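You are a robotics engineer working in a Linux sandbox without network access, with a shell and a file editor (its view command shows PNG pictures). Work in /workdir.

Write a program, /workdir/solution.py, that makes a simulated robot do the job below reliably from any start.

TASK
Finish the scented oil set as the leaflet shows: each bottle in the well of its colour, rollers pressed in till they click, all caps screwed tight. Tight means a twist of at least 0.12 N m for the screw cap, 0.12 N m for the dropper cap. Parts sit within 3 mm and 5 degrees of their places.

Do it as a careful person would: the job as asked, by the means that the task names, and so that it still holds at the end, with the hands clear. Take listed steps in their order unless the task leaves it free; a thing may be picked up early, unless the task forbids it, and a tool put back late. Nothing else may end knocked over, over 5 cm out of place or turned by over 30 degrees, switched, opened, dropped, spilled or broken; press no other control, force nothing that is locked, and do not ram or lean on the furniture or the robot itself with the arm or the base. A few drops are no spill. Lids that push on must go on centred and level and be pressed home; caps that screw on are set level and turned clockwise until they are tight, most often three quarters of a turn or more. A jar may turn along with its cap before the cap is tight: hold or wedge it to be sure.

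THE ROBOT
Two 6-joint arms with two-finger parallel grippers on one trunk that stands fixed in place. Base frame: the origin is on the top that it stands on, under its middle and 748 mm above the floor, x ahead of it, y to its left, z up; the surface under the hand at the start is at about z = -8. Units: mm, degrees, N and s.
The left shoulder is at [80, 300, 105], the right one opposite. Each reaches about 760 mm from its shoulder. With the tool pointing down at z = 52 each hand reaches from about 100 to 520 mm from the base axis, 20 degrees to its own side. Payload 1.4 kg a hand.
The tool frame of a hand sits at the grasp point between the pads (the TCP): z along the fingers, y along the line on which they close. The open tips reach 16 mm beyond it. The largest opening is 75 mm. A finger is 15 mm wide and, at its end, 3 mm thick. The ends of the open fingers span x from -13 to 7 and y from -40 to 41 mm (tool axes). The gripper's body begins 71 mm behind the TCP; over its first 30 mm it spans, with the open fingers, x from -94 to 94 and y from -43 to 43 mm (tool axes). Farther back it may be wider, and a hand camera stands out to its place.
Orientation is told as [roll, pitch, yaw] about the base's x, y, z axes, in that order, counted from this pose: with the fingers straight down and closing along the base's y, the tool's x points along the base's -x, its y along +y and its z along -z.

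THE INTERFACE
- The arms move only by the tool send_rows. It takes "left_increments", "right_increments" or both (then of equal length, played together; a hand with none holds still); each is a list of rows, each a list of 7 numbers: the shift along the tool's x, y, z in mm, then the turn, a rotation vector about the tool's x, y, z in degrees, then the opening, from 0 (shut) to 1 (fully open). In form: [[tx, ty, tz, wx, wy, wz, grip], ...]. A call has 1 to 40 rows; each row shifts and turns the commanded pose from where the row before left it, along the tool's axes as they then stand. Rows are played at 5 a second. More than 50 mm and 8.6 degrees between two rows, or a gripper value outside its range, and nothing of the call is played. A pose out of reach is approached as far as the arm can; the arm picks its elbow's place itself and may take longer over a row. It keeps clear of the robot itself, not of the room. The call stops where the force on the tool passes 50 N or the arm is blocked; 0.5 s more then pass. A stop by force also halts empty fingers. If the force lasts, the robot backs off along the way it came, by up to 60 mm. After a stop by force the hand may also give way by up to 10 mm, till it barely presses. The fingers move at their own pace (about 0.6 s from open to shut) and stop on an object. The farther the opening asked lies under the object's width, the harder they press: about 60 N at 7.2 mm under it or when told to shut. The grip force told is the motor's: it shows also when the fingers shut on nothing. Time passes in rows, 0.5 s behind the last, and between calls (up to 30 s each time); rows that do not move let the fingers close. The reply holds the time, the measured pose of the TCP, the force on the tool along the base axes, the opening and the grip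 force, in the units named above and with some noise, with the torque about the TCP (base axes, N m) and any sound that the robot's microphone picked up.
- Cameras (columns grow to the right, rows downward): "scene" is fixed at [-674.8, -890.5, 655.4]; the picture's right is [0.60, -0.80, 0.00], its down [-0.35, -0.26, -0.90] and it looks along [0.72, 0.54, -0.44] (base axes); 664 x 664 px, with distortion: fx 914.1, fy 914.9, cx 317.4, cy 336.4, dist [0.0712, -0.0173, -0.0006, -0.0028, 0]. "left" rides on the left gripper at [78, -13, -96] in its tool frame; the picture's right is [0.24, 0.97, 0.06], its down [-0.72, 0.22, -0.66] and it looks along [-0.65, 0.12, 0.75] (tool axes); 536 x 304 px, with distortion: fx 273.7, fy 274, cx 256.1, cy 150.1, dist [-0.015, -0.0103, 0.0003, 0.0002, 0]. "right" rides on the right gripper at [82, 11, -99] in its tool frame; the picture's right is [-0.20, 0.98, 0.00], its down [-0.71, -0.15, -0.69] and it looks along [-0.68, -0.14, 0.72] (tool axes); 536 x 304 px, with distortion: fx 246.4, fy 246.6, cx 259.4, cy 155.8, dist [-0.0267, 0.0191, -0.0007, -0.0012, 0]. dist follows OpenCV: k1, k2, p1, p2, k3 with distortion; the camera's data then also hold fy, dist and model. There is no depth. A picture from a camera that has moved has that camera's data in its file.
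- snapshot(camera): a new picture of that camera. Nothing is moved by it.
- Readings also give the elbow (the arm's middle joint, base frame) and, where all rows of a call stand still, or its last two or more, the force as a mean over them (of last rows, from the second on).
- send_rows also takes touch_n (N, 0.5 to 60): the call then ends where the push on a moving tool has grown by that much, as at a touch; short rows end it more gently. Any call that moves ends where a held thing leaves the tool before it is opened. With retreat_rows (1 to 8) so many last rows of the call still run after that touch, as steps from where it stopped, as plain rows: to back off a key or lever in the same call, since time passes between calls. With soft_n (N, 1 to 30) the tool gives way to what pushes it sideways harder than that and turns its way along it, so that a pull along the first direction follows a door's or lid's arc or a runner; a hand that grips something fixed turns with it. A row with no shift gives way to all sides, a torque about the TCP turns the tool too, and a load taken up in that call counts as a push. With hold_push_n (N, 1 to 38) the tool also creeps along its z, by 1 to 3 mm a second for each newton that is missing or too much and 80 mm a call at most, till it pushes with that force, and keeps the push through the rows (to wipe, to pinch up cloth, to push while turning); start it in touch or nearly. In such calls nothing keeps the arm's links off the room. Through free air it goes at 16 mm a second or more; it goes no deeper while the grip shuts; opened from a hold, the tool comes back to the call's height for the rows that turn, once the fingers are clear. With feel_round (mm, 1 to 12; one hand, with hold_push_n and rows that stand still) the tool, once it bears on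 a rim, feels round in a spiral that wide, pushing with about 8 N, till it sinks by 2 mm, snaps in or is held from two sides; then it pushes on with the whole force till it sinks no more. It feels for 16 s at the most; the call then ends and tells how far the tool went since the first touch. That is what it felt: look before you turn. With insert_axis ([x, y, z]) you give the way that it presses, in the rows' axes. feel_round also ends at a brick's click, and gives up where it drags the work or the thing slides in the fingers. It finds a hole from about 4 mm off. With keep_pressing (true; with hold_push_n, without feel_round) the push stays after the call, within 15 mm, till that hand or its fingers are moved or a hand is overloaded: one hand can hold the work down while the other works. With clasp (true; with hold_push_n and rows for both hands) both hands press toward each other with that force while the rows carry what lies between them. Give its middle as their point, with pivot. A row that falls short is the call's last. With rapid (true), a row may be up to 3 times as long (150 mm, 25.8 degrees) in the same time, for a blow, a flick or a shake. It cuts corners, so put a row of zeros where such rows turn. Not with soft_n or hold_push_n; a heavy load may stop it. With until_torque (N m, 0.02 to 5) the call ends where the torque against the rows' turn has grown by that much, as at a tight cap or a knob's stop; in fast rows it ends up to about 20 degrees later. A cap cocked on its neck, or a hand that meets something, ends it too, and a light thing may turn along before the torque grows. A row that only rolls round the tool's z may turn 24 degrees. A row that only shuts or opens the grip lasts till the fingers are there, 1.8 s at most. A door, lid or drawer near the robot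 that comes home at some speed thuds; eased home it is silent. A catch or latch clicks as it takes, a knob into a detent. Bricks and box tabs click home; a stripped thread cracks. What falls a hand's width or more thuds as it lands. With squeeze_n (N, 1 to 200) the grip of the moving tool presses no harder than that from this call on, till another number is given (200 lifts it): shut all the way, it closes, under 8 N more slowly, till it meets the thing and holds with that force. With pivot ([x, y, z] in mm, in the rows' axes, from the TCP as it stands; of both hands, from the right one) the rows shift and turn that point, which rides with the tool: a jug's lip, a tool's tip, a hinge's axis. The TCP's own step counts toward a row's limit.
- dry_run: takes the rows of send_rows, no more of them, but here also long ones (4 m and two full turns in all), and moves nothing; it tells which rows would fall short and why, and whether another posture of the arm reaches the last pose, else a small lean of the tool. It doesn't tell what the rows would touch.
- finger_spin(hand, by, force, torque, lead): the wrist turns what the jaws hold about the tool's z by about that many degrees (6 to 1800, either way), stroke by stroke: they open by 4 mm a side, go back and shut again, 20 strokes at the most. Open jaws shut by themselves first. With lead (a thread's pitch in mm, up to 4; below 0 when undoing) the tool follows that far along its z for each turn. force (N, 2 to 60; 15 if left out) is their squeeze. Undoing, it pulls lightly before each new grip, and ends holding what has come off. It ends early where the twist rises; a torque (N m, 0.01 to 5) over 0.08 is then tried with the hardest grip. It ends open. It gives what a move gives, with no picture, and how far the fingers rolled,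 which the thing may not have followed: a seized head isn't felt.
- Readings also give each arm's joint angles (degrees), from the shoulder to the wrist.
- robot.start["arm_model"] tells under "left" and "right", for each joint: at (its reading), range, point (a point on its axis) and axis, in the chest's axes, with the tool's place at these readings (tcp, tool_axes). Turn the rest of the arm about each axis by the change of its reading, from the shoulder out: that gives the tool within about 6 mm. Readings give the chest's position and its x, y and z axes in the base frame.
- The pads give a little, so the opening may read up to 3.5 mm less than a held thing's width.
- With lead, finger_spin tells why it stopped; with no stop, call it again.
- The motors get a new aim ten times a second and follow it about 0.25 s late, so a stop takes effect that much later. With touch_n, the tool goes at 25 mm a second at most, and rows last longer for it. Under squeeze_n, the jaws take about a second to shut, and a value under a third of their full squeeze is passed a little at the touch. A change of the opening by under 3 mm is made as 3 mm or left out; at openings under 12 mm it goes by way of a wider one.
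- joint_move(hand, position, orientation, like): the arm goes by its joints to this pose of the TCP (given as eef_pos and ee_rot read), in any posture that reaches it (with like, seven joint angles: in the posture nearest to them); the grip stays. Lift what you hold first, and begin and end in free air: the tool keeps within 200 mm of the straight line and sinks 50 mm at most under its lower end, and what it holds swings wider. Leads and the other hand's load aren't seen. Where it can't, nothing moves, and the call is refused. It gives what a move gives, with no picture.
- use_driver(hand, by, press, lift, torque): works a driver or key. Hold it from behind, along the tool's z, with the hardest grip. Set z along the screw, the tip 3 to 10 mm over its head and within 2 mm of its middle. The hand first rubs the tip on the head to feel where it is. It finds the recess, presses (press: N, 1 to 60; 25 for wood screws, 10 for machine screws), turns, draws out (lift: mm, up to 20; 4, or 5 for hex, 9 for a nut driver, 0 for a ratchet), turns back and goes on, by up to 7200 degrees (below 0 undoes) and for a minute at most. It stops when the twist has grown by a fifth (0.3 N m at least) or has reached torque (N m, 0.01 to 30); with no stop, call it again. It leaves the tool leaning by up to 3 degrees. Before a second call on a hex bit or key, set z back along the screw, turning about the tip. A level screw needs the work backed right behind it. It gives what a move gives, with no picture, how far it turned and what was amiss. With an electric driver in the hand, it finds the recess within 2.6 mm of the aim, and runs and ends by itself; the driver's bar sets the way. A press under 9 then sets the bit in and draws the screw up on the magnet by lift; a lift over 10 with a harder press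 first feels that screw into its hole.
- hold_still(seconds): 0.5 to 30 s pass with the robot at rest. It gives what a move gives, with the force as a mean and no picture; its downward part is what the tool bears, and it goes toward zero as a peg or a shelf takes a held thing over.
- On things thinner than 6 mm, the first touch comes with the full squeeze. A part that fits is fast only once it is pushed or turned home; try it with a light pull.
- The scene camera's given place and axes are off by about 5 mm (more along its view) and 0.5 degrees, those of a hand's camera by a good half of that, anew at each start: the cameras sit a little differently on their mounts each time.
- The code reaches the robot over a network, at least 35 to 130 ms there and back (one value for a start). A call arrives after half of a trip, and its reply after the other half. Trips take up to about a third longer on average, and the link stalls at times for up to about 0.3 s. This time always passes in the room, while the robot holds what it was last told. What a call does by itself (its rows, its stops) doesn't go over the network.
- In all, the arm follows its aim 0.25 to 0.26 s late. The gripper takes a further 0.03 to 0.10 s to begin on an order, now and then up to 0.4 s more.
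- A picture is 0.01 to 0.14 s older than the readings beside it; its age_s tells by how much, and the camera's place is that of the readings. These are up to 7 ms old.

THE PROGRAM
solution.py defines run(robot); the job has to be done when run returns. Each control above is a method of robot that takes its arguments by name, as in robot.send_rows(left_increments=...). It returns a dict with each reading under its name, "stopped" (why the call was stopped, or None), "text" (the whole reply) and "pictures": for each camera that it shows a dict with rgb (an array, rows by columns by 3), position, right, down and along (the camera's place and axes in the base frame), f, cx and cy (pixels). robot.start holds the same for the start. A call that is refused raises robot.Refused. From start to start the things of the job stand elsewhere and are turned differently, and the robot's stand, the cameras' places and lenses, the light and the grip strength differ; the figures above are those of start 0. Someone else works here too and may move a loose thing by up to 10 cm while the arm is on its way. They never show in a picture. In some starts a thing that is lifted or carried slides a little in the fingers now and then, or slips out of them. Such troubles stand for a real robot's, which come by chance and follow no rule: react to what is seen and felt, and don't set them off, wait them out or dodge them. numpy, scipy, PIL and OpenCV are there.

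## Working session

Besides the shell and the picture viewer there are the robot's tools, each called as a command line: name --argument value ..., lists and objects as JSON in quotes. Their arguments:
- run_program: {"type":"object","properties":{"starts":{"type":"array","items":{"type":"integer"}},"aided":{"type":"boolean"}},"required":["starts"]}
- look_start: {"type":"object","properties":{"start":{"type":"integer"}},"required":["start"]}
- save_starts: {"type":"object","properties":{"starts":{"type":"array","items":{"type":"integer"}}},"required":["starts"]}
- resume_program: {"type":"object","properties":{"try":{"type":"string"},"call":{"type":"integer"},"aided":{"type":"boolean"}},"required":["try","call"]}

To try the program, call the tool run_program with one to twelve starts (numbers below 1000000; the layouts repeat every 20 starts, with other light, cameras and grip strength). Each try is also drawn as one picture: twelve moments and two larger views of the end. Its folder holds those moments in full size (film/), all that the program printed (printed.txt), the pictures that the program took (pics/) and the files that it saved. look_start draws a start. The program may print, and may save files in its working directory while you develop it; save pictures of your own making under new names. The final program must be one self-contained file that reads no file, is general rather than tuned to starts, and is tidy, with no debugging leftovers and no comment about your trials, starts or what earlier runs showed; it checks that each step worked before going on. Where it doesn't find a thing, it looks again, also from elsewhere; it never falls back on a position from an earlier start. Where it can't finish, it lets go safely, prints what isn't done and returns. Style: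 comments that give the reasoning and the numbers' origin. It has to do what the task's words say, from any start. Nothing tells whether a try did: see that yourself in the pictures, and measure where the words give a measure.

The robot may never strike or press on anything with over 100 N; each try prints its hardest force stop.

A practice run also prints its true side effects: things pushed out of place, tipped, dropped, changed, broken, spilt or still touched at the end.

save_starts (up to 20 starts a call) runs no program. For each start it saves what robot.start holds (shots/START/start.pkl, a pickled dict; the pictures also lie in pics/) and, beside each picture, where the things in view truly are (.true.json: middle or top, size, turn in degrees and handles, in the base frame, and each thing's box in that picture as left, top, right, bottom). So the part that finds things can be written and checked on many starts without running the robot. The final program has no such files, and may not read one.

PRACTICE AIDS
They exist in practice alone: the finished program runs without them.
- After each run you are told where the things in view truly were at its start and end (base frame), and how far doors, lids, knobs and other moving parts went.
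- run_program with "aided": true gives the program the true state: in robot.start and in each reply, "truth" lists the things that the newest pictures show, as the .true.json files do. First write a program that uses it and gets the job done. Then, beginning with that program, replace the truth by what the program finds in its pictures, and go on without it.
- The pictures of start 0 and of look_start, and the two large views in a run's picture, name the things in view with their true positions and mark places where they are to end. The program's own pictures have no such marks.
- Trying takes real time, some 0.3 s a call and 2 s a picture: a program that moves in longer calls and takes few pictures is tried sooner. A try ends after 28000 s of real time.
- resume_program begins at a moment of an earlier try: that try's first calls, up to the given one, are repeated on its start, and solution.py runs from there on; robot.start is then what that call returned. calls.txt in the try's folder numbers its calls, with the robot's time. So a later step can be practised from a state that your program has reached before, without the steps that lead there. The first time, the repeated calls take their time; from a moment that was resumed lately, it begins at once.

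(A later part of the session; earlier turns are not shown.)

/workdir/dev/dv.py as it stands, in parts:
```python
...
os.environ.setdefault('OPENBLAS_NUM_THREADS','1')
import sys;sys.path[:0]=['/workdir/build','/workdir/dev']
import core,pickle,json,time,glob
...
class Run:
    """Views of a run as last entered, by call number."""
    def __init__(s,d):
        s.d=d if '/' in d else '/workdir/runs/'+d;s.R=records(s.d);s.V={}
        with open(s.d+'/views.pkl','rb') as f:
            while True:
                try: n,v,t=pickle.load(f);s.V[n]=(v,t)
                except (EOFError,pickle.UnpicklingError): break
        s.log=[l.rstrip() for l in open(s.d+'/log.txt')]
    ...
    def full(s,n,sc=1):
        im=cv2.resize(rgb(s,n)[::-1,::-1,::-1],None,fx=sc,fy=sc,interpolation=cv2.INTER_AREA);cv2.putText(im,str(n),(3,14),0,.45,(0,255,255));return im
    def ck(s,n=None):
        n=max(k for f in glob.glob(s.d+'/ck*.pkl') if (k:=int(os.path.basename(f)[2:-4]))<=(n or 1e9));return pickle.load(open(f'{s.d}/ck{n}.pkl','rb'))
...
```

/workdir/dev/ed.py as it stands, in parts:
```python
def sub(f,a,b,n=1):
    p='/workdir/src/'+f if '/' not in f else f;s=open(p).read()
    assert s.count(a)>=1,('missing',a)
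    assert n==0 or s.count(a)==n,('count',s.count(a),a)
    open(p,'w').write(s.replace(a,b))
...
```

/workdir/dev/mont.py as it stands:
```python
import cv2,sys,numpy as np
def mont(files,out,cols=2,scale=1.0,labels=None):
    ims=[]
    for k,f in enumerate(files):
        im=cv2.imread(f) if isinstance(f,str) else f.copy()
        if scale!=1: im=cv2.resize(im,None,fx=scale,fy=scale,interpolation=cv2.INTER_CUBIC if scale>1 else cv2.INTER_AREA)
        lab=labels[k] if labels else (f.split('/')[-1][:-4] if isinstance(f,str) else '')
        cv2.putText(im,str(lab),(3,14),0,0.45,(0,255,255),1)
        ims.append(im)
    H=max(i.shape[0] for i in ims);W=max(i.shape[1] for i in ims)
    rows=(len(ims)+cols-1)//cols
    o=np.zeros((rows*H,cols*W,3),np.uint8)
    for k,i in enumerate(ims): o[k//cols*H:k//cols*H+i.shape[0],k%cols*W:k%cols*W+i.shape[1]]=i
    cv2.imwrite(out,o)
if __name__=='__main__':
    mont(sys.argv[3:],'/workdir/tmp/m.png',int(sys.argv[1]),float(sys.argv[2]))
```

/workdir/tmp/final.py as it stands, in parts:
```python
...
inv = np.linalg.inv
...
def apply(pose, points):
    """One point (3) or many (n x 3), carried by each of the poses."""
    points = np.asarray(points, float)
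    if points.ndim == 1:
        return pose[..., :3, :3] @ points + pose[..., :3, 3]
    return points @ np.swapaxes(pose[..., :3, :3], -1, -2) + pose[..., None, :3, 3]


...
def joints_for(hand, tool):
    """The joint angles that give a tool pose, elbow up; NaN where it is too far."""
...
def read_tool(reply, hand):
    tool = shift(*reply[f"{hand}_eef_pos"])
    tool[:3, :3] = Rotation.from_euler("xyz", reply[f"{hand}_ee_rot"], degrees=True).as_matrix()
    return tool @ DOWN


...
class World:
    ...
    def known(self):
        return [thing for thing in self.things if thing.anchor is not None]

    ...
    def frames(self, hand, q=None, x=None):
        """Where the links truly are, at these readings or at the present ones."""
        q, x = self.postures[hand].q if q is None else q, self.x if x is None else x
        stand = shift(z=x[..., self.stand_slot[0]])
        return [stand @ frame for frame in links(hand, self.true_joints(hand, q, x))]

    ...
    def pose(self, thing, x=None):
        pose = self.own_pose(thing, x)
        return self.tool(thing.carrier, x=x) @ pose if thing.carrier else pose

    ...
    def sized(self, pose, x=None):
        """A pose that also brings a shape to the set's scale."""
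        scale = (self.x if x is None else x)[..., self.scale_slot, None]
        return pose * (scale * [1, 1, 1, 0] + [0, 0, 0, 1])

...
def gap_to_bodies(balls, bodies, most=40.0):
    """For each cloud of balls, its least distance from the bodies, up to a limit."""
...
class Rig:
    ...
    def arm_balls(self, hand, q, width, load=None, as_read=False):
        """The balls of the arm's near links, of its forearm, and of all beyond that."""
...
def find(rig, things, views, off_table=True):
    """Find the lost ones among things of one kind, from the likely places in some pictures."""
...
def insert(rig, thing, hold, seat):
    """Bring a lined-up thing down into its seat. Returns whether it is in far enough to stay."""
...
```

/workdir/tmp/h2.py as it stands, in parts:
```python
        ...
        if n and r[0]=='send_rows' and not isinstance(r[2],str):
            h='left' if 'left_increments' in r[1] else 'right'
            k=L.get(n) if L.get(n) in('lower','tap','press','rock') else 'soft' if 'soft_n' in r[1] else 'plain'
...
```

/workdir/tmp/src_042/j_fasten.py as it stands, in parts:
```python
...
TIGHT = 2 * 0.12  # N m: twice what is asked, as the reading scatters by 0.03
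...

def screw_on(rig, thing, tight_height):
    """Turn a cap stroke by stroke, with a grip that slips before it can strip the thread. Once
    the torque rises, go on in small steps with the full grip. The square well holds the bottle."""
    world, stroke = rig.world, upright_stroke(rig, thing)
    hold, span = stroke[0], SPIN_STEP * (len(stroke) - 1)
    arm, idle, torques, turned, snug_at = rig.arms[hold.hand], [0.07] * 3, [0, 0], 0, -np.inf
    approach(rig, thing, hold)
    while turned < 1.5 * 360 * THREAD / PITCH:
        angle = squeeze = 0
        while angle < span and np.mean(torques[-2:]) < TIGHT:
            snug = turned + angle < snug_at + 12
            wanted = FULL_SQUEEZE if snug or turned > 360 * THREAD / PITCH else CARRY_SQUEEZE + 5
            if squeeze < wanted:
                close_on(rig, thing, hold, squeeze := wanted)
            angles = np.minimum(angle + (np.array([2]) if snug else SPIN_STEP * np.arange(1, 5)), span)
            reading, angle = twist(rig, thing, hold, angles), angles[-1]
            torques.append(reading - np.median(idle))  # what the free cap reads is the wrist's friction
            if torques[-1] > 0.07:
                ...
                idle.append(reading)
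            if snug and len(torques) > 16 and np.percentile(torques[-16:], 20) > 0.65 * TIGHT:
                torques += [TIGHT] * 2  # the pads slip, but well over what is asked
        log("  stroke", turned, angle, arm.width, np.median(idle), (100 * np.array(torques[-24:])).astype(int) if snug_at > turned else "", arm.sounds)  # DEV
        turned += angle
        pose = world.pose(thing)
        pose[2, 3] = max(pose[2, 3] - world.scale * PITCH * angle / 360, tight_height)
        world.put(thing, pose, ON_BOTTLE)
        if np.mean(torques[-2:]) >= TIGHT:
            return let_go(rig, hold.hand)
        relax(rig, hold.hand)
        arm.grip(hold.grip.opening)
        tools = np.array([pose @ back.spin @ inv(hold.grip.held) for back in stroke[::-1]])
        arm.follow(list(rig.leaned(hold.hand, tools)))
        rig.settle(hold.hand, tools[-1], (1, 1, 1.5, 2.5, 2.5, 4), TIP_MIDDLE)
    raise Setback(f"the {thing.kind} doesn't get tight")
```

```bash
cd /workdir && for s in 042_start104 042_start105 043_start114 043_start118; do echo $s; grep -vE "^[0-9]+ [0-9.]+ s (send_rows|snapshot|joint_move|dry_run|hold_still)$" runs/$s/calls.txt | cut -c1-150 | head -8; done; cat src/f_rig.py
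```

```text
042_start104
042_start105
043_start114
043_start118
# ----------------------------------------------------------------------------------------
# Moving the arms among the things. For this an arm is a cloud of balls (x, y, z, radius).
# ----------------------------------------------------------------------------------------
def row_of_balls(a, b, radius, pitch):
    count = int(norm(np.subtract(b, a)) / pitch) + 2
    return np.linspace([*a, radius], [*b, radius], count)


# A finger with its pad at y = 0, in rows: z, half its thickness, and where its slanted edge is.
FINGER_BALLS = np.vstack([row_of_balls((7.3 - half, half, z), (edge + half, half, z), half, 3 + 1.5 * half)
                          for z, half, edge in ((14, 1.5, -3.5), (9.5, 1.8, -7.5), (4, 2.2, -12.5),
                                                (-3, 2.7, -19), (-11, 3.3, -26), (-20, 5, -35),
                                                (-30, 7, -46), (-41, 10, -62), (-55, 12, -95))])
PALM_BALLS = np.vstack([np.stack(grid([-80, -60, -40, -20, 2], [-42, -21, 0, 21, 42], [-72], [17]), 1),
                        row_of_balls((-44, 0, -105), (-44, 0, -185), 39, 30), [(-76, 0, -98, 25)]])
LINK_BALLS = [np.array([(10, 0, 0, 65)]), row_of_balls((0, 0, 50), (0, 0, UPPER_ARM), 52, 45),
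              row_of_balls((20, 0, 55), (*FOREARM[:1], 0, FOREARM[1]), 46, 45),
              np.array([(0, 0, 0, 54), (45, 0, -25, 44), (55, 0, -WRIST_DROP, 49)])]
JOINT_SETS = np.array(list(itertools.product((0, 1), repeat=6)))
SCATTER = 0.1  # degrees by which a joint that moves misses its mark
SOFT = {"soft_n": 30}  # near things the tool gives way; it also keeps to its rows better so
ROOM = 18  # mm to keep from things on the way, as the arm cuts corners


def carried(pose, balls):
    centres = apply(pose, balls[:, :3])
    return np.concatenate([centres, np.broadcast_to(balls[:, 3:], centres.shape[:-1] + (1,))], -1)


def thinned(balls):
    """All the big balls and a third of the others."""
    radii = balls.reshape(-1, *balls.shape[-2:])[0, :, 3]
    return balls[..., (radii > 20) | (np.arange(len(radii)) % 3 == 0), :]


def gap_to_bodies(balls, bodies, most=40.0):
    """For each cloud of balls, its least distance from the bodies, up to a limit."""
    gaps = np.full(balls.shape[:-1], float(most))
    centres, radii = balls[..., :3], balls[..., 3]
    low, high = (centres - radii[..., None]).min((0, 1)), (centres + radii[..., None]).max((0, 1))
    for shape, pose in bodies:
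        corners = apply(pose, shape.bounds.corners)
        if np.any(corners.min(0) > high + most) or np.any(corners.max(0) < low - most):
            continue
        outside = np.maximum(corners.min(0) - centres, centres - corners.max(0)).max(-1)
        near = outside - radii < gaps
        own = apply(inv(pose), centres[near])
        gap = np.min([solid.gap(own) for solid in shape.solids], 0) * norm(pose[:3, 0])
        gaps[near] = np.minimum(gaps[near], gap - radii[near])
    return gaps.min(-1)


def room_at(points, bodies, most=40.0):
    balls = np.insert(points, 3, 0, axis=-1).reshape(-1, 1, 4)
    return gap_to_bodies(balls, bodies, most).reshape(points.shape[:-1])


def gap_between(balls, others):
    a, b = balls[..., :3], np.swapaxes(others[..., :3], -1, -2)
    apart = np.sqrt(np.sum(a * a, -1, keepdims=True) + np.sum(b * b, -2, keepdims=True) - 2 * a @ b)
    return (apart - balls[..., None, 3] - others[..., None, :, 3]).min((-1, -2))


class Rig:
    """Both arms with their cameras, and what is known of the room."""

    def __init__(self, robot):
        self.robot, self.world = robot, World(robot.start)
        self.arms = {hand: Arm(robot, hand, self.world.set_posture) for hand in SIDE}
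        self.random = np.random.default_rng(0)
        self.setbacks = 0  # with the present part
        self.vain = collections.defaultdict(list)  # where each kind of thing was looked for in vain
        self.trails = {hand: [] for hand in SIDE}  # the postures by which each arm came

    def look(self, hand):
        view = View(hand, self.robot.snapshot(camera=hand)["pictures"][hand], dict(self.world.postures))
        self.world.enter(view)
        return view

    def catch_up(self):
        """Return to the present after going over older pictures."""
        for arm in self.arms.values():
            arm.report()

    def whim(self, count=None):
        """Something to add to merits, so that what has failed isn't tried in just the same way."""
        return 0.6 * min(self.setbacks, 5) * (self.random.random(count) - 0.5)

    def heard(self, sound):
        return any(sound in arm.sounds for arm in self.arms.values())

    def forget_sounds(self):
        for arm in self.arms.values():
            arm.sounds = ""

    def load(self, hand):
        return next((thing for thing in self.world.known() if thing.carrier == hand), None)

    def hand_balls(self, hand, width):
        """The gripper and its camera, in the tool's axes."""
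        camera = apply(self.world.mount(hand), -13 * Z)
        finger = FINGER_BALLS + [0, width / 2, 0, 0]
        return np.vstack([finger, finger * [1, -1, 1, 1], PALM_BALLS, [(*camera, 28)],
                          row_of_balls((0, 0, -125), camera, 13, 25)])

    def arm_balls(self, hand, q, width, load=None, as_read=False):
        """The balls of the arm's near links, of its forearm, and of all beyond that."""
        frames, held = (links if as_read else self.world.frames)(hand, q), [self.hand_balls(hand, width)]
        for solid in load.shape.solids if load else []:
            axis = np.outer(np.sort(solid.corners[:, 2])[[0, -1]], Z)
            ends = apply(self.world.sized(self.world.own_pose(load)), axis)
            held.append(row_of_balls(*ends, norm(solid.corners[:, :2]).max(), 8))
        clouds = [*map(carried, frames, LINK_BALLS), carried(frames[-1], np.vstack(held))]
        return np.concatenate(clouds[:2], -2), clouds[2], np.concatenate(clouds[3:], -2)

    def gap_to_robot(self, hand, q, width, load, as_read):
        """How far an arm stays from itself, the other arm and the stands. The robot judges that
        by the readings, with margins that dry runs show to be up to 25 mm wider than the balls."""
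        other = self.arms[OTHER[hand]]
        near, forearm, far = map(thinned, self.arm_balls(hand, q, width, load, as_read))
        theirs = np.vstack(self.arm_balls(other.hand, other.q, other.width, self.load(other.hand), as_read))
        gaps = [gap_between(far, near) + 10,
                gap_between(np.concatenate([near, forearm, far], -2), thinned(theirs)) - (28 if as_read else 10)]
        if as_read:  # it takes an arm's foot plate for a sausage, give or take 5 mm
            from_plate = far[..., :3] - [60, 0, 20]
            from_plate[..., 1] = np.maximum(np.abs(np.abs(far[..., 1]) - 300) - 75, 0)
            gaps += [0.7 * (norm(from_plate) - 47 - far[..., 3]).min(-1),
                     0.7 * gap_to_bodies(far, ROBOT_BASE[:1], 60)]
        return np.min(gaps, 0)

    def clearance(self, hand, q, width=None, without=(), load=None, table=0.0):
        """For each posture, how far the arm stays from the table, the things and the robot."""
        if len(q) > 100:  # in batches, for memory's sake
            return np.concatenate([self.clearance(hand, half, width, without, load, table)
                                   for half in np.array_split(q, 2)])
        width = self.arms[hand].width if width is None else width
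        outer = np.concatenate(self.arm_balls(hand, q, width, load)[1:], -2)
        loads = [thing for thing in self.world.known() if thing.carrier]
        # Ahead, whatever ends the free table may be a jar, and those are up to 160 mm tall.
        unexplored = np.max([on_map(self.world.table, outer[..., :3]) + 20,
                             outer[..., 2] - 160, 200 - outer[..., 0]], 0)
        return np.min([gap_to_bodies(outer, self.world.bodies([*without, *loads])),
                       (np.minimum(outer[..., 2] - table, unexplored) - outer[..., 3]).min(-1),
                       2 * norm(q[:, None] - self.arms[hand].barred).min(1) - 20,
                       *(self.gap_to_robot(hand, q, width, load, as_read) for as_read in (False, True))], 0)

    def route(self, hand, goal, room=ROOM):
        """The shortest free way to a posture: straight, or by higher or earlier postures."""
        ends = np.array([self.arms[hand].q, goal])
        end_gaps = self.clearance(hand, ends, load=self.load(hand))

        def is_free(q):
            # Where an end of the way is close to something, the way may be so near that end.
            needed = (end_gaps - 3 + 0.5 * norm(q[:, None] - ends)).min(1)
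            return self.clearance(hand, q, load=self.load(hand)) >= np.minimum(room, needed)

        @functools.cache
        def leg_is_free(a, b):
            return is_free(np.linspace(stops[a], stops[b], int(lengths[a, b] / 2.5))).all()

        between = np.linspace(*ends, 5)
        raised = joints_for(hand, shift(z=[30, 70, 130])[:, None] @ links(hand, between)[-1]).reshape(-1, 6)
        high = [(swing, *fold, *wrist, q[5]) for q in between[::2] for swing in (q[0], q[0] / 3)
                for fold in ((-15, 105), (5, 85)) for wrist in (q[3:5], (60, 90))]
        stops = np.vstack([raised[np.isfinite(raised).all(1)], high, *self.trails[hand][-8:]])
        stops = np.clip(stops, JOINT_LOW, JOINT_HIGH)
        stops = np.vstack([ends, stops[is_free(stops)]])
        lengths = norm(stops[:, None] - stops) + 10
        while True:
            before, way = dijkstra(lengths, indices=0, return_predecessors=True)[1], [1]
            if before[1] < 0 and room == ROOM:
                return self.route(hand, goal, ROOM / 2.5)
            if before[1] < 0:
                raise NoWay(f"no free way for the {hand} arm")
            while way[0]:
                way.insert(0, before[way[0]])
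            blocked = next((leg for leg in zip(way, way[1:]) if not leg_is_free(*leg)), None)
            if not blocked:
                return list(stops[way[1:]])
            lengths[blocked] = np.inf

    def go(self, hand, q):
        arm = self.arms[hand]
        if not arm.aim_known:
            with contextlib.suppress(self.robot.Refused):
                arm.jump(np.clip(arm.q, JOINT_LOW, JOINT_HIGH))
        way = self.route(hand, q)
        self.trails[hand] += way
        arm.follow(way + [q], pace=0.55 if self.load(hand) else 1.0)  # what slips isn't flung far
        arm.free_droop = arm.droop

    def park(self, hand):
        q = mirrored(hand, [-40, -25, 110, 70, 90, 0])
        if norm(q - self.arms[hand].q) > 5:
            self.go(hand, q)
            with contextlib.suppress(self.robot.Refused):
                self.arms[hand].jump(q)

    def park_both(self):
        with contextlib.suppress(NoWay):  # the right arm may be in its way
            self.park("left")
        self.park("right")
        self.park("left")

    def leaned(self, hand, tool):
        """The posture for a tool pose. Where the wrist can't bend that far, the tool leans outward."""
        q = self.world.joints(hand, tool)
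        for _ in range(6):
            over = np.nan_to_num(np.maximum(q[..., 3] - JOINT_HIGH[3] + 0.5, 0))
            hinge = shift(*np.moveaxis(tool[..., :3, 3], -1, 0)) @ turn("z", q[..., 0])
            tool = hinge @ turn("y", -0.55 * over) @ inv(hinge) @ tool
            q = self.world.joints(hand, tool)
        return q

    def nearest_posture(self, hand, tool):
        q = self.leaned(hand, tool)
        if np.min(joint_room(q)) < -3:
            raise NoWay(f"out of the {hand} arm's reach")
        return q

    def slide(self, hand, tool, step=8.0, **options):
        """Take the tool straight to a pose, by so many millimetres or degrees a row."""
        start = self.world.tool(hand)
        way = as_six(inv(start) @ tool)
        shares = np.linspace(0, 1, int(norm(way) / step) + 2)[1:]
        path = self.nearest_posture(hand, start @ nudge(np.outer(shares, way)))
        self.arms[hand].follow(list(path), **SOFT, **options)

    def lift(self, hand, height):
        """Go straight up, as far as the arm can."""
        path = self.leaned(hand, shift(z=np.arange(6, height + 7, 7)) @ self.world.tool(hand))
        if path := list(itertools.takewhile(lambda q: joint_room(q) > -3, path)):
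            self.arms[hand].follow(path, **SOFT)

    def miss(self, hand, tool, point):
        """How far a point of the tool is from where this pose has it, and the turn that is left."""
        now = self.world.tool(hand)
        return np.append(apply(tool, point) - apply(now, point), as_six(tool @ inv(now))[3:])

    def steer(self, hand, tool, tolerance, point, **options):
        """One step to a pose. Each joint that moves adds scatter, so only those worth it are
        moved. The tolerance is for x, y and z of a point of the tool, and the turns about these."""
        arm, error = self.arms[hand], self.miss(hand, tool, point) / tolerance
        effect = np.hstack([levers(hand, arm.q, point) * RAD, joint_axes(links(hand, arm.q))[1]]) / tolerance
        effects = effect.T * JOINT_SETS[1:, None]
        steps = np.linalg.pinv(effects, 1e-3) @ error
        left = norm((effects @ steps[..., None])[..., 0] - error) ** 2 + SCATTER ** 2 * np.sum(effects ** 2, (1, 2))
        left += 1e3 * (joint_room(arm.q + steps) < min(0.5, joint_room(arm.q) - 0.01))
        arm.follow([arm.q + steps[left.argmin()]], **SOFT, **options)

    def settle(self, hand, tool, tolerance, point, tries=8):
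        """Steer till the tool is within the tolerance. Returns whether it was so at once."""
        for steps in range(tries):
            if norm(self.miss(hand, tool, point) / tolerance) < 1:
                break
            self.steer(hand, tool, tolerance, point)
        log("  settle", steps, self.miss(hand, tool, point))  # DEV
        return steps == 0

    def viewpoints(self, hand, target, distances, slants):
        """Postures that show a point 10 degrees beyond the fingertips, and the camera's places.
        `slants` are angles of the sight from the vertical."""
        tips = apply(inv(self.world.mount(hand)), TIP_Z * Z)
        around, slant, roll, distance = grid(np.arange(0, 360, 20), slants, np.arange(0, 360, 30), distances)
        cameras = (shift(*target) @ turn("z", around) @ turn("x", 180 + slant) @ turn("z", roll)
                   @ shift(z=-distance) @ turn("x", heading(tips[::-1]) - 10))
        q = self.world.joints(hand, cameras @ inv(self.world.mount(hand)))
        # With the wrist over the shoulder, the arm's errors can't be foreseen well.
        good = (joint_room(q) > 3) & (norm((links(hand, q)[4][:, :3, 3] - shoulder(hand))[:, :2]) > 95)
        return q[good], cameras[good, :3, 3]

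    def go_to_best(self, hand, q, merits, headroom=0.0):
        """Go to the best of the postures that is free. Returns whether there was one."""
        ranked = q[np.argsort(-merits)[:np.isfinite(merits).sum()]]
        for first in range(0, min(len(ranked), 900), 30):
            batch = ranked[first:first + 30]
            for posture in batch[self.clearance(hand, batch, load=self.load(hand), table=headroom) > ROOM][:1]:
                with contextlib.suppress(NoWay):
                    self.go(hand, posture)
                    return True
        return False
```

```bash
cd /workdir && cat src/b_arm.py
```

```text
# ----------------------------------------------------------------------------------------
# The arms. Link lengths are those of robot.start["arm_model"]; both arms are described
# with the right arm's signs for the six joints that move.
# ----------------------------------------------------------------------------------------
SIDE = {"left": 1, "right": -1}
OTHER = {"left": "right", "right": "left"}
UPPER_ARM, FOREARM, WRIST_DROP, WRIST_TO_TCP = 264.0, (245.0, 60.0), 74.0, (-44.0, 0.0, -166.3)
JOINT_LOW = np.array([-145, -60, 20, -86.8, 8, -116.5])  # less the folded and stretched ends
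JOINT_HIGH = np.array([145, 115, 165, 86.8, 172, 116.5])
DOWN = turn("y", 180)  # the tool's axes at roll = pitch = yaw = 0
STIFFNESS = np.array([80, 80, 80, 10, 10, 10]) * RAD  # N m a degree, measured by pressing
FRICTION = np.array([0.17, 0.52, 0.47, 0.34, 0.32, 0.34])  # degrees that a joint trails its aim
FREE_FORCE = 10  # N: the most that friction alone makes of the force reading


def shoulder(hand):
    return np.array([60.0, 300.0 * SIDE[hand], 105.0])


def mirrored(hand, q):
    """A posture of the right arm, for either arm."""
    return np.array(q, float) if hand == "right" else np.multiply(q, [-1, 1, 1, 1, -1, -1]) + [0, 0, 0, 0, 180.0, 0]


def links(hand, q):
    """The frames of turret, upper arm, forearm, wrist, hand and tool."""
    q = np.moveaxis(np.asarray(q, float), -1, 0)
    steps = [shift(*shoulder(hand)) @ turn("z", q[0]),
             shift(20) @ turn("y", q[1]),
             shift(z=UPPER_ARM) @ turn("y", q[2] - 90),
             shift(FOREARM[0], 0, FOREARM[1]) @ turn("y", q[3] - 90),
             shift(z=-WRIST_DROP) @ turn("x", 90 - q[4]),
             turn("z", -q[5]) @ shift(*WRIST_TO_TCP) @ DOWN]
    return list(itertools.accumulate(steps, np.matmul))


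def joints_for(hand, tool):
    """The joint angles that give a tool pose, elbow up; NaN where it is too far."""
    axes = tool[..., :3, :3] @ DOWN[:3, :3]
    wrist = tool[..., :3, 3] - axes @ WRIST_TO_TCP - shoulder(hand)
    swing = heading(wrist)
    axes = turn("z", -swing)[..., :3, :3] @ axes
    pitch = np.arctan2(axes[..., 0, 2], axes[..., 2, 2])
    lean = np.arcsin(np.clip(axes[..., 1, 2], -1, 1))
    roll = np.arctan2(-axes[..., 1, 0], axes[..., 1, 1])
    out = norm(wrist[..., :2]) - 20 + WRIST_DROP * np.sin(pitch)
    up = wrist[..., 2] + WRIST_DROP * np.cos(pitch)
    forearm = np.hypot(*FOREARM)
    cosine = (out ** 2 + up ** 2 - UPPER_ARM ** 2 - forearm ** 2) / (2 * UPPER_ARM * forearm)
    bend = np.arccos(np.where(np.abs(cosine) < 1, cosine, np.nan))
    lift = np.arctan2(out, up) - np.arctan2(forearm * np.sin(bend), UPPER_ARM + forearm * cosine)
    elbow = bend + np.arctan2(FOREARM[1], FOREARM[0])
    angles = [swing * RAD, lift, elbow, pitch - lift - elbow + np.pi, lean + np.pi / 2, roll]
    return np.stack(angles, -1) / RAD


def joint_room(q):
    """Degrees left to the nearest joint limit."""
    return np.nan_to_num(np.minimum(q - JOINT_LOW, JOINT_HIGH - q).min(-1), nan=-99.0)


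def joint_axes(frames):
    """A point on each joint's axis, and the axis."""
    along = (Z, Y, Y, Y, -X, Z)
    axes = np.stack([f[..., :3, :3] @ a for f, a in zip(frames, along)], -2)
    return np.stack([f[..., :3, 3] for f in frames[:5] + frames[4:5]], -2), axes


def levers(hand, q, point):
    """How a point on the tool moves, in mm for each radian of each joint (6 x 3)."""
    frames = links(hand, q)
    origins, axes = joint_axes(frames)
    return np.cross(axes, apply(frames[-1], point)[..., None, :] - origins)


def weight_torques(hand, q):
    """Roughly what the arm's weight puts on each joint, in N m. Only the pattern counts:
    how far a joint yields to it is estimated from the pictures."""
    frames = links(hand, q)
    origins, axes = joint_axes(frames)
    torques = np.zeros(np.shape(q))
    masses = [(1.47, (0, 0, 132)), (0.98, (122, 0, 54)), (0.47, (55, 0, -60)),
              (0.4, (0, 0, -37)), (0.7, (-44, 0, -86))]
    for link, (kg, centre) in enumerate(masses, 1):
        arm = (apply(frames[link], centre)[..., None, :] - origins) / 1000
        torques[..., :link + 1] += np.sum(axes * np.cross(arm, -9.81 * kg * Z), -1)[..., :link + 1]
    return torques


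def read_tool(reply, hand):
    tool = shift(*reply[f"{hand}_eef_pos"])
    tool[:3, :3] = Rotation.from_euler("xyz", reply[f"{hand}_ee_rot"], degrees=True).as_matrix()
    return tool @ DOWN


Posture = collections.namedtuple("Posture", "q way width")


class Slipped(Setback):
    """What a hand held has left it."""


class Arm:
    """Drives one arm by its joint angles, as the motors read them.

    Each joint sticks until its aim is some tenths of a degree away, which makes several
    millimetres at the fingers. So the aim is kept ahead of each joint: by its friction in
    the direction in which it is to go, and by a droop. Both are learnt from the readings.
    """

    def __init__(self, robot, hand, listener):
        self.robot, self.hand, self.listener = robot, hand, listener
        self.take_reading(robot.start)
        self.aim, self.aim_known = self.q.copy(), False
        self.opening = self.width
        self.way = np.zeros(6)  # +1 or -1: how each joint moved last
        self.droop = self.free_droop = np.zeros(6)  # as it is now, and as it was last in free air
        self.friction = FRICTION.copy()
        self.lead_cov = np.diag([0.3 ** 2] * 6 + [0.04 ** 2] * 6)
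        self.sounds, self.at_work = "", False  # at work: with its fingers round a thing
        self.barred = [np.full(6, 999.0)]  # postures at which the robot has stopped the arm short of its body
        self.report()

    def report(self):
        self.listener(self.hand, Posture(self.q, self.way, self.width))

    def take_reading(self, reply):
        self.reply = reply
        self.q = joints_for(self.hand, read_tool(reply, self.hand))
        if not self.q[2] > JOINT_LOW[2]:  # the tool's pose is the finer reading, but not for a straight elbow
            self.q = mirrored(self.hand, np.delete(reply[f"{self.hand}_joint angles"], 2))
        self.width = reply[f"{self.hand}_grip_width"]
        self.force = np.array(reply[f"{self.hand}_force"])
        self.moment = np.array(reply[f"{self.hand}_moment"])

    def note(self, reply):
        before = self.q
        self.take_reading(reply)
        self.way = np.where(np.abs(self.q - before) > 0.12, np.sign(self.q - before), self.way)
        self.report()
        self.sounds += str(reply.get("heard", ""))

    def jump(self, q):
        """Set the aim outright, in free air. Rows only add to it, each call with some error."""
        tool = links(self.hand, q)[-1] @ DOWN
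        angles = Rotation.from_matrix(tool[:3, :3]).as_euler("xyz", degrees=True)
        self.note(self.robot.joint_move(
            hand=self.hand, position=tool[:3, 3].tolist(), orientation=angles.tolist(),
            like=self.reply[f"{self.hand}_joint angles"]))
        self.aim, self.aim_known, self.droop = np.array(q, float), True, np.zeros(6)
        self.lead_cov[:6, :6] += 0.3 ** 2 * np.eye(6)

    def lose_aim(self):
        """The robot has moved the aim by itself. The droop makes up for that till the next jump."""
        self.aim, self.aim_known = self.q + self.droop, False
        self.lead_cov[:6, :6] += 0.5 ** 2 * np.eye(6)

    def send(self, aims, pace=1.0, **options):
        """Play aims for the joints as rows, cut up to stay under 50 mm and 8.6 degrees."""
        path = [self.aim]
        for aim in np.clip(aims, JOINT_LOW - [0, 20, 4, 0, 4, 0], JOINT_HIGH):
            begin = path[-1]
            tools = links(self.hand, np.linspace(begin, aim, 9))[-1]
            steps = as_six(inv(tools[:-1]) @ tools[1:])
            count = int(8 / pace * max(norm(steps[:, :3]).max() / 42, norm(steps[:, 3:]).max() / 7.8)) + 1
            path += list(np.linspace(begin, aim, count + 1)[1:])
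        tools = links(self.hand, np.array(path))[-1]
        rows = [[*step, min(self.opening / 75, 1.0)]
                for step in as_six(inv(tools[:-1]) @ tools[1:]).tolist()]
        for first in range(0, len(rows), 40):
            chunk = rows[first:first + 40]
            self.note(self.robot.send_rows(**{f"{self.hand}_increments": chunk}, **options))
            self.aim = path[first + len(chunk)]
            reason = self.reply["stopped"] or next((key for key in self.reply if "out of reach" in key), None)
            if reason:
                log("STOP", [l for l in self.reply["text"].splitlines() if "reach" in l or "stop" in l])  # DEV
                self.lose_aim()
                self.barred += [self.q] * ("robot's body" in self.reply["text"])
                trouble = Slipped if "left the tool" in reason else Setback if self.reply["stopped"] else NoWay
                raise trouble(f"the {self.hand} arm was stopped: {reason}")

    def lead_for(self, force, point, q=None):
        """The lead that makes a point of the tool press with a force."""
        return levers(self.hand, self.q if q is None else q, point) @ force / 1000 / STIFFNESS

    def follow(self, path, push=0.0, contact=np.zeros(6), **options):
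        """Go through a list of joint angles. The aim of a joint that is to stay goes to the
        middle of its dead band. `push` is a further lead, to press on something. `contact` is
        the lag that a touch may cause, which isn't learnt as droop; with None, nothing is."""
        start, last, way, aims = self.q, self.q, np.zeros(6), []
        for q in path:
            going = np.abs(q - last) > 0.015
            way = np.where(going, np.sign(q - last), way)
            last = np.where(going, q, last)
            aims.append(q + self.droop + way * self.friction)
        self.send(np.add(aims, push), **options)
        gone = self.q - start
        self.lead_cov[:6, :6] += (0.035 ** 2 + 0.2 ** 2 * min(np.abs(gone).max() / 20, 2)) * np.eye(6)
        if norm(self.force) > 1.7 * FREE_FORCE:
            self.droop = self.free_droop
            raise Setback(f"the {self.hand} hand has met something")
        if contact is not None and norm(self.force) < FREE_FORCE:
            way = np.where((way == 0) & (np.abs(gone) > 0.2), np.sign(gone), way)
            self.learn_leads(way, 0.1 ** 2 * np.eye(6) + np.outer(contact, contact) + np.diag(100 * (way == 0)))

    def learn_leads(self, way, noise):
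        """A Kalman filter's update, from how far the joints have stayed behind their aims."""
        slopes = np.hstack([np.eye(6), np.diag(way)])
        gain = self.lead_cov @ slopes.T @ inv(slopes @ self.lead_cov @ slopes.T + noise)
        change = gain @ (self.aim - self.q - self.droop - way * self.friction)
        self.droop = np.clip(self.droop + change[:6], -6, 6)
        self.friction = np.clip(self.friction + change[6:], 0.3 * FRICTION, 1.5 * FRICTION)
        self.lead_cov -= gain @ slopes @ self.lead_cov

    def grip(self, opening, **options):
        self.opening = float(opening)
        self.send([self.aim], **options)
```

```bash
cd /workdir && cat > tmp/qr.py <<'E'
import sys;sys.path[:0]=['/workdir/build','/workdir/dev']
from dv import *
for d in sorted(glob.glob('/workdir/runs/'+sys.argv[1]+'_start*')):
    try: R=Run(d)
    except Exception: continue
    for l in R.log:
        w=l.split()
        if len(w)>1 and w[1]=='STOP' and 'reach' in l:
            n=int(w[0]);r=R.R[n][2];h='left' if 'left_increments' in R.R[n][1] else 'right'
            q=joints_for(h,read_tool(r,h));print(d[-11:],n,h,np.round(q).astype(int),np.round(r[h+'_eef_pos']).astype(int),len(R.R[n][1][h+'_increments']),l[l.find('can'):][:130].strip())
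E
python3 tmp/qr.py '03[6-9]'; dev/lg2 039_start64 465 473 . 140
```

```text
037_start58 516 right [116 -33 149  55 112  69] [  18 -161   27] 4 can: row 2 (row 2: the arm would meet the robot's body; short by 3.0 mm and 0.0 degrees)"]
037_start58 531 right [ 99 -32 139  63 102  56] [  36 -151   69] 15 can: row 14 (row 14: the arm would meet the robot's body; short by 22.0 mm and 5.0 degrees)"]
038_start78 460 right [115 -31 150  53 112  71] [  20 -158   22] 4 can: row 3 (row 3: the arm would meet the robot's body; short by 3.0 mm and 0.0 degrees)"]
038_start78 475 right [ 97 -32 139  63 102  55] [  42 -152   69] 15 can: row 14 (row 14: the arm would meet the robot's body; short by 26.0 mm and 6.0 degrees)"]
038_start78 604 right [115 -38 140  65 110  59] [  19 -164   78] 16 can: row 15 (row 15: the arm would meet the robot's body; short by 20.0 mm and 0.0 degrees)"]
038_start78 616 right [116 -26 138  66 115  64] [  27 -157   63] 15 can: row 14 (row 14: the arm would meet the robot's body; short by 10.0 mm and 3.0 degrees)"]
038_start78 628 right [108 -32 136  68 104  63] [  15 -162   80] 16 can: row 15 (row 15: the arm would meet the robot's body; short by 17.0 mm and 0.0 degrees)"]
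039_start65 457 right [-100  -33  152   47   64  -68] [  68 -466   23] 1 can: row 1 (row 1: the arm would meet the robot's body; short by 1.0 mm and 0.0 degrees)"]
039_start65 478 right [-113  -33  152   51   51  -84] [  66 -471   33] 4 can: row 4 (row 4: the arm would meet the robot's body; short by 4.0 mm and 0.0 degrees)"]
465 measure bottle marigold -1.85
465 plan roller [237. -42. 8.] 8.21 right lean 52 slack 11 w 15 3.23 5.71 6 mint
468 track right roller [.49 .5 .95] 122 0 [-.08 -.11 -.67 .43 0. -0.]
470 track right roller [.44 .45 .94] 117 0 [-.06 -.17 .1 -1.42 0. 0.]
472 SETBACK the right hand has met something
```

```bash
cd /workdir && cat tmp/rp.py | head -20; cat > tmp/qm.py <<'E'
import sys;sys.path[:0]=['/workdir/build','/workdir/dev']
from dv import *
R=Run('039_start64');np.set_printoptions(precision=1,suppress=True,linewidth=150)
for n in range(466,478):
    name,a,r=R.R[n][:3]
    if 'right_eef_pos' in r: print(n,name,[ (k,len(v)) for k,v in a.items() if 'incr' in k],joints_for('right',read_tool(r,'right')),r['right_eef_pos'],r['right_force'],r['right_moment'],r['right_grip_width'])
job=R.ck(465);rig=job.rig;w=job.world
q=joints_for('right',read_tool(R.R[472][2],'right'));wd=R.R[472][2]['right_grip_width']
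for nm,B in zip(('near','fore','far'),rig.arm_balls('right',q,wd)):
    for t in w.known():
        g=gap_to_bodies(B[:,None],[(t.shape,w.sized(w.pose(t)))]);k=g.argmin()
        if g[k]<30: print(nm,t.kind,round(g[k],1),B[k],apply(inv(w.frames('right',q)[-1]),B[k,:3]))
    k=(B[:,2]-B[:,3]).argmin();print(nm,'table',B[k])
print(w.frames('right',q)[-1])
cv2.imwrite('tmp/a.png',np.hstack([R.full(n) for n in (468,470)]))
E
python3 tmp/qm.py
```

```text
import sys;sys.path[:0]=['/workdir/build','/workdir/dev']
from go import *
def from_ck(d,n,stop=10**9,steps=1):
    def fn(r):
        r.n=n;_,job=begin(r,f'/workdir/runs/{d}/ck{n}.pkl');job.troubles=(Setback,)
        for _ in range(steps): job.advance()
        return job
    return replay('/workdir/runs/'+d,fn,stop)
466 send_rows [('right_increments', 16)] [ 63.1 -11.3 134.1  22.8 108.5  26.3] [230.0, -40.3, 63.1] [0.8, 2.2, 1.6] [-0.01, 0.05, 0.06] 63.0
467 send_rows [('right_increments', 1)] [ 63.2 -11.3 134.6  22.4 108.7  26.2] [229.8, -41.4, 60.8] [-0.6, -1.6, -0.3] [0.05, 0.01, 0.0] 27.6
469 send_rows [('right_increments', 5)] [ 63.3  -9.  138.1  16.6 109.   26.4] [230.6, -40.7, 39.5] [0.4, -1.9, 1.6] [-0.03, 0.01, 0.05] 27.6
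471 send_rows [('right_increments', 1)] [ 63.1  -8.8 138.   16.2 108.3  25.1] [230.7, -39.4, 39.1] [-2.0, -2.5, 0.1] [0.03, -0.01, -0.07] 27.6
472 send_rows [('right_increments', 4)] [ 63.   -9.  139.6  13.9 108.1  24.5] [231.1, -39.8, 35.5] [-9.0, -4.7, 16.7] [-0.17, -0.28, -0.23] 27.6
473 send_rows [('right_increments', 1)] [ 63.   -9.4 139.7  13.9 108.2  24.3] [231.4, -40.5, 36.4] [-1.8, 1.4, 2.9] [-0.11, -0.1, -0.04] 27.6
474 send_rows [('right_increments', 1)] [ 63.1  -9.4 139.7  13.4 107.3  24.3] [229.2, -37.1, 36.8] [-1.0, 0.5, 0.4] [0.0, 0.05, 0.0] 36.8
475 send_rows [('right_increments', 8)] [ 62.6 -14.7 130.7  27.1 106.9  23.6] [230.8, -39.1, 92.1] [-0.2, 0.7, -2.5] [0.07, 0.01, 0.05] 36.8
476 send_rows [('right_increments', 15)] [-39.8 -25.4 110.2  70.2  90.2  -0.1] [218.5, -433.3, 188.9] [0.7, 0.6, -0.9] [-0.06, -0.06, -0.03] 36.8
477 joint_move [] [-39.8 -25.3 110.3  70.1  90.3   0. ] [218.8, -433.3, 188.4] [-0.7, 0.4, -0.2] [0.0, 0.01, 0.04] 36.8
near table [  64.6 -291.1  108.2   65. ]
fore table [ 152.8 -119.2  252.    46. ]
far rack 2.6 [247.9 -53.2  29.6   1.8] [ -5.7 -15.6   9.5]
far rose 27.2 [251.8 -56.7  81.3   7. ] [-39.  -20.8 -30. ]
far mint 28.0 [251.8 -56.7  81.3   7. ] [-39.  -20.8 -30. ]
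far roller 7.2 [247.7 -53.   23.8   1.5] [ -2.  -15.3  14. ]
far table [226.1 -30.4  18.8   1.5]
[[ -0.7  -0.5   0.5 230.8]
 [ -0.4   0.8   0.3 -45.5]
 [ -0.6  -0.   -0.8  33.4]
 [  0.    0.    0.    1. ]]
```

View /workdir/tmp/a.png

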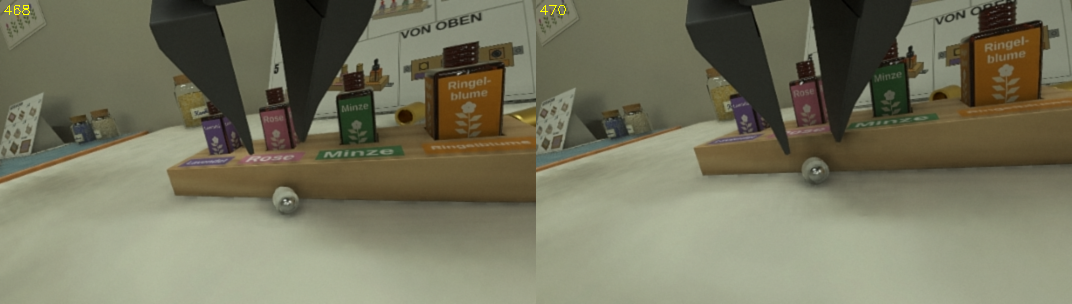

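```bash
cd /workdir && python3 - <<'E'
import sys;sys.path.insert(0,'dev')
from ed import *
f='src/j_fasten.py'
sub(f,'''def screw_on(rig''','''def is_tight(torques):
    """Two readings at the mark, or one well over it, as the next step may double the torque."""
    return np.mean(torques[-2:]) >= TIGHT or torques[-1] >= 1.25 * TIGHT


def screw_on(rig''')
sub(f,"while angle < span and np.mean(torques[-2:]) < TIGHT:","while angle < span and not is_tight(torques):")
sub(f,"""        if np.mean(torques[-2:]) >= TIGHT:
            return let_go""","""        if is_tight(torques):
            return let_go""")
sub('src/f_rig.py',"with margins that dry runs show to be up to 25 mm wider than the balls.","with margins that are up to 25 mm wider than the balls.")
E
sed -i 's/r.n>2300 or len(S)>6 or sum(.was found. in s or .no grip. in s for s in S)/r.n>2800 or len(S)>12/' tmp/s_full.py; grep -n "r.n>" tmp/s_full.py; dev/use; rm -rf tmp/src_044; cp -r src tmp/src_044
```

```text
12:        if r.n>2800 or len(S)>12 or UNTIL and UNTIL in l: raise End('cut')
```

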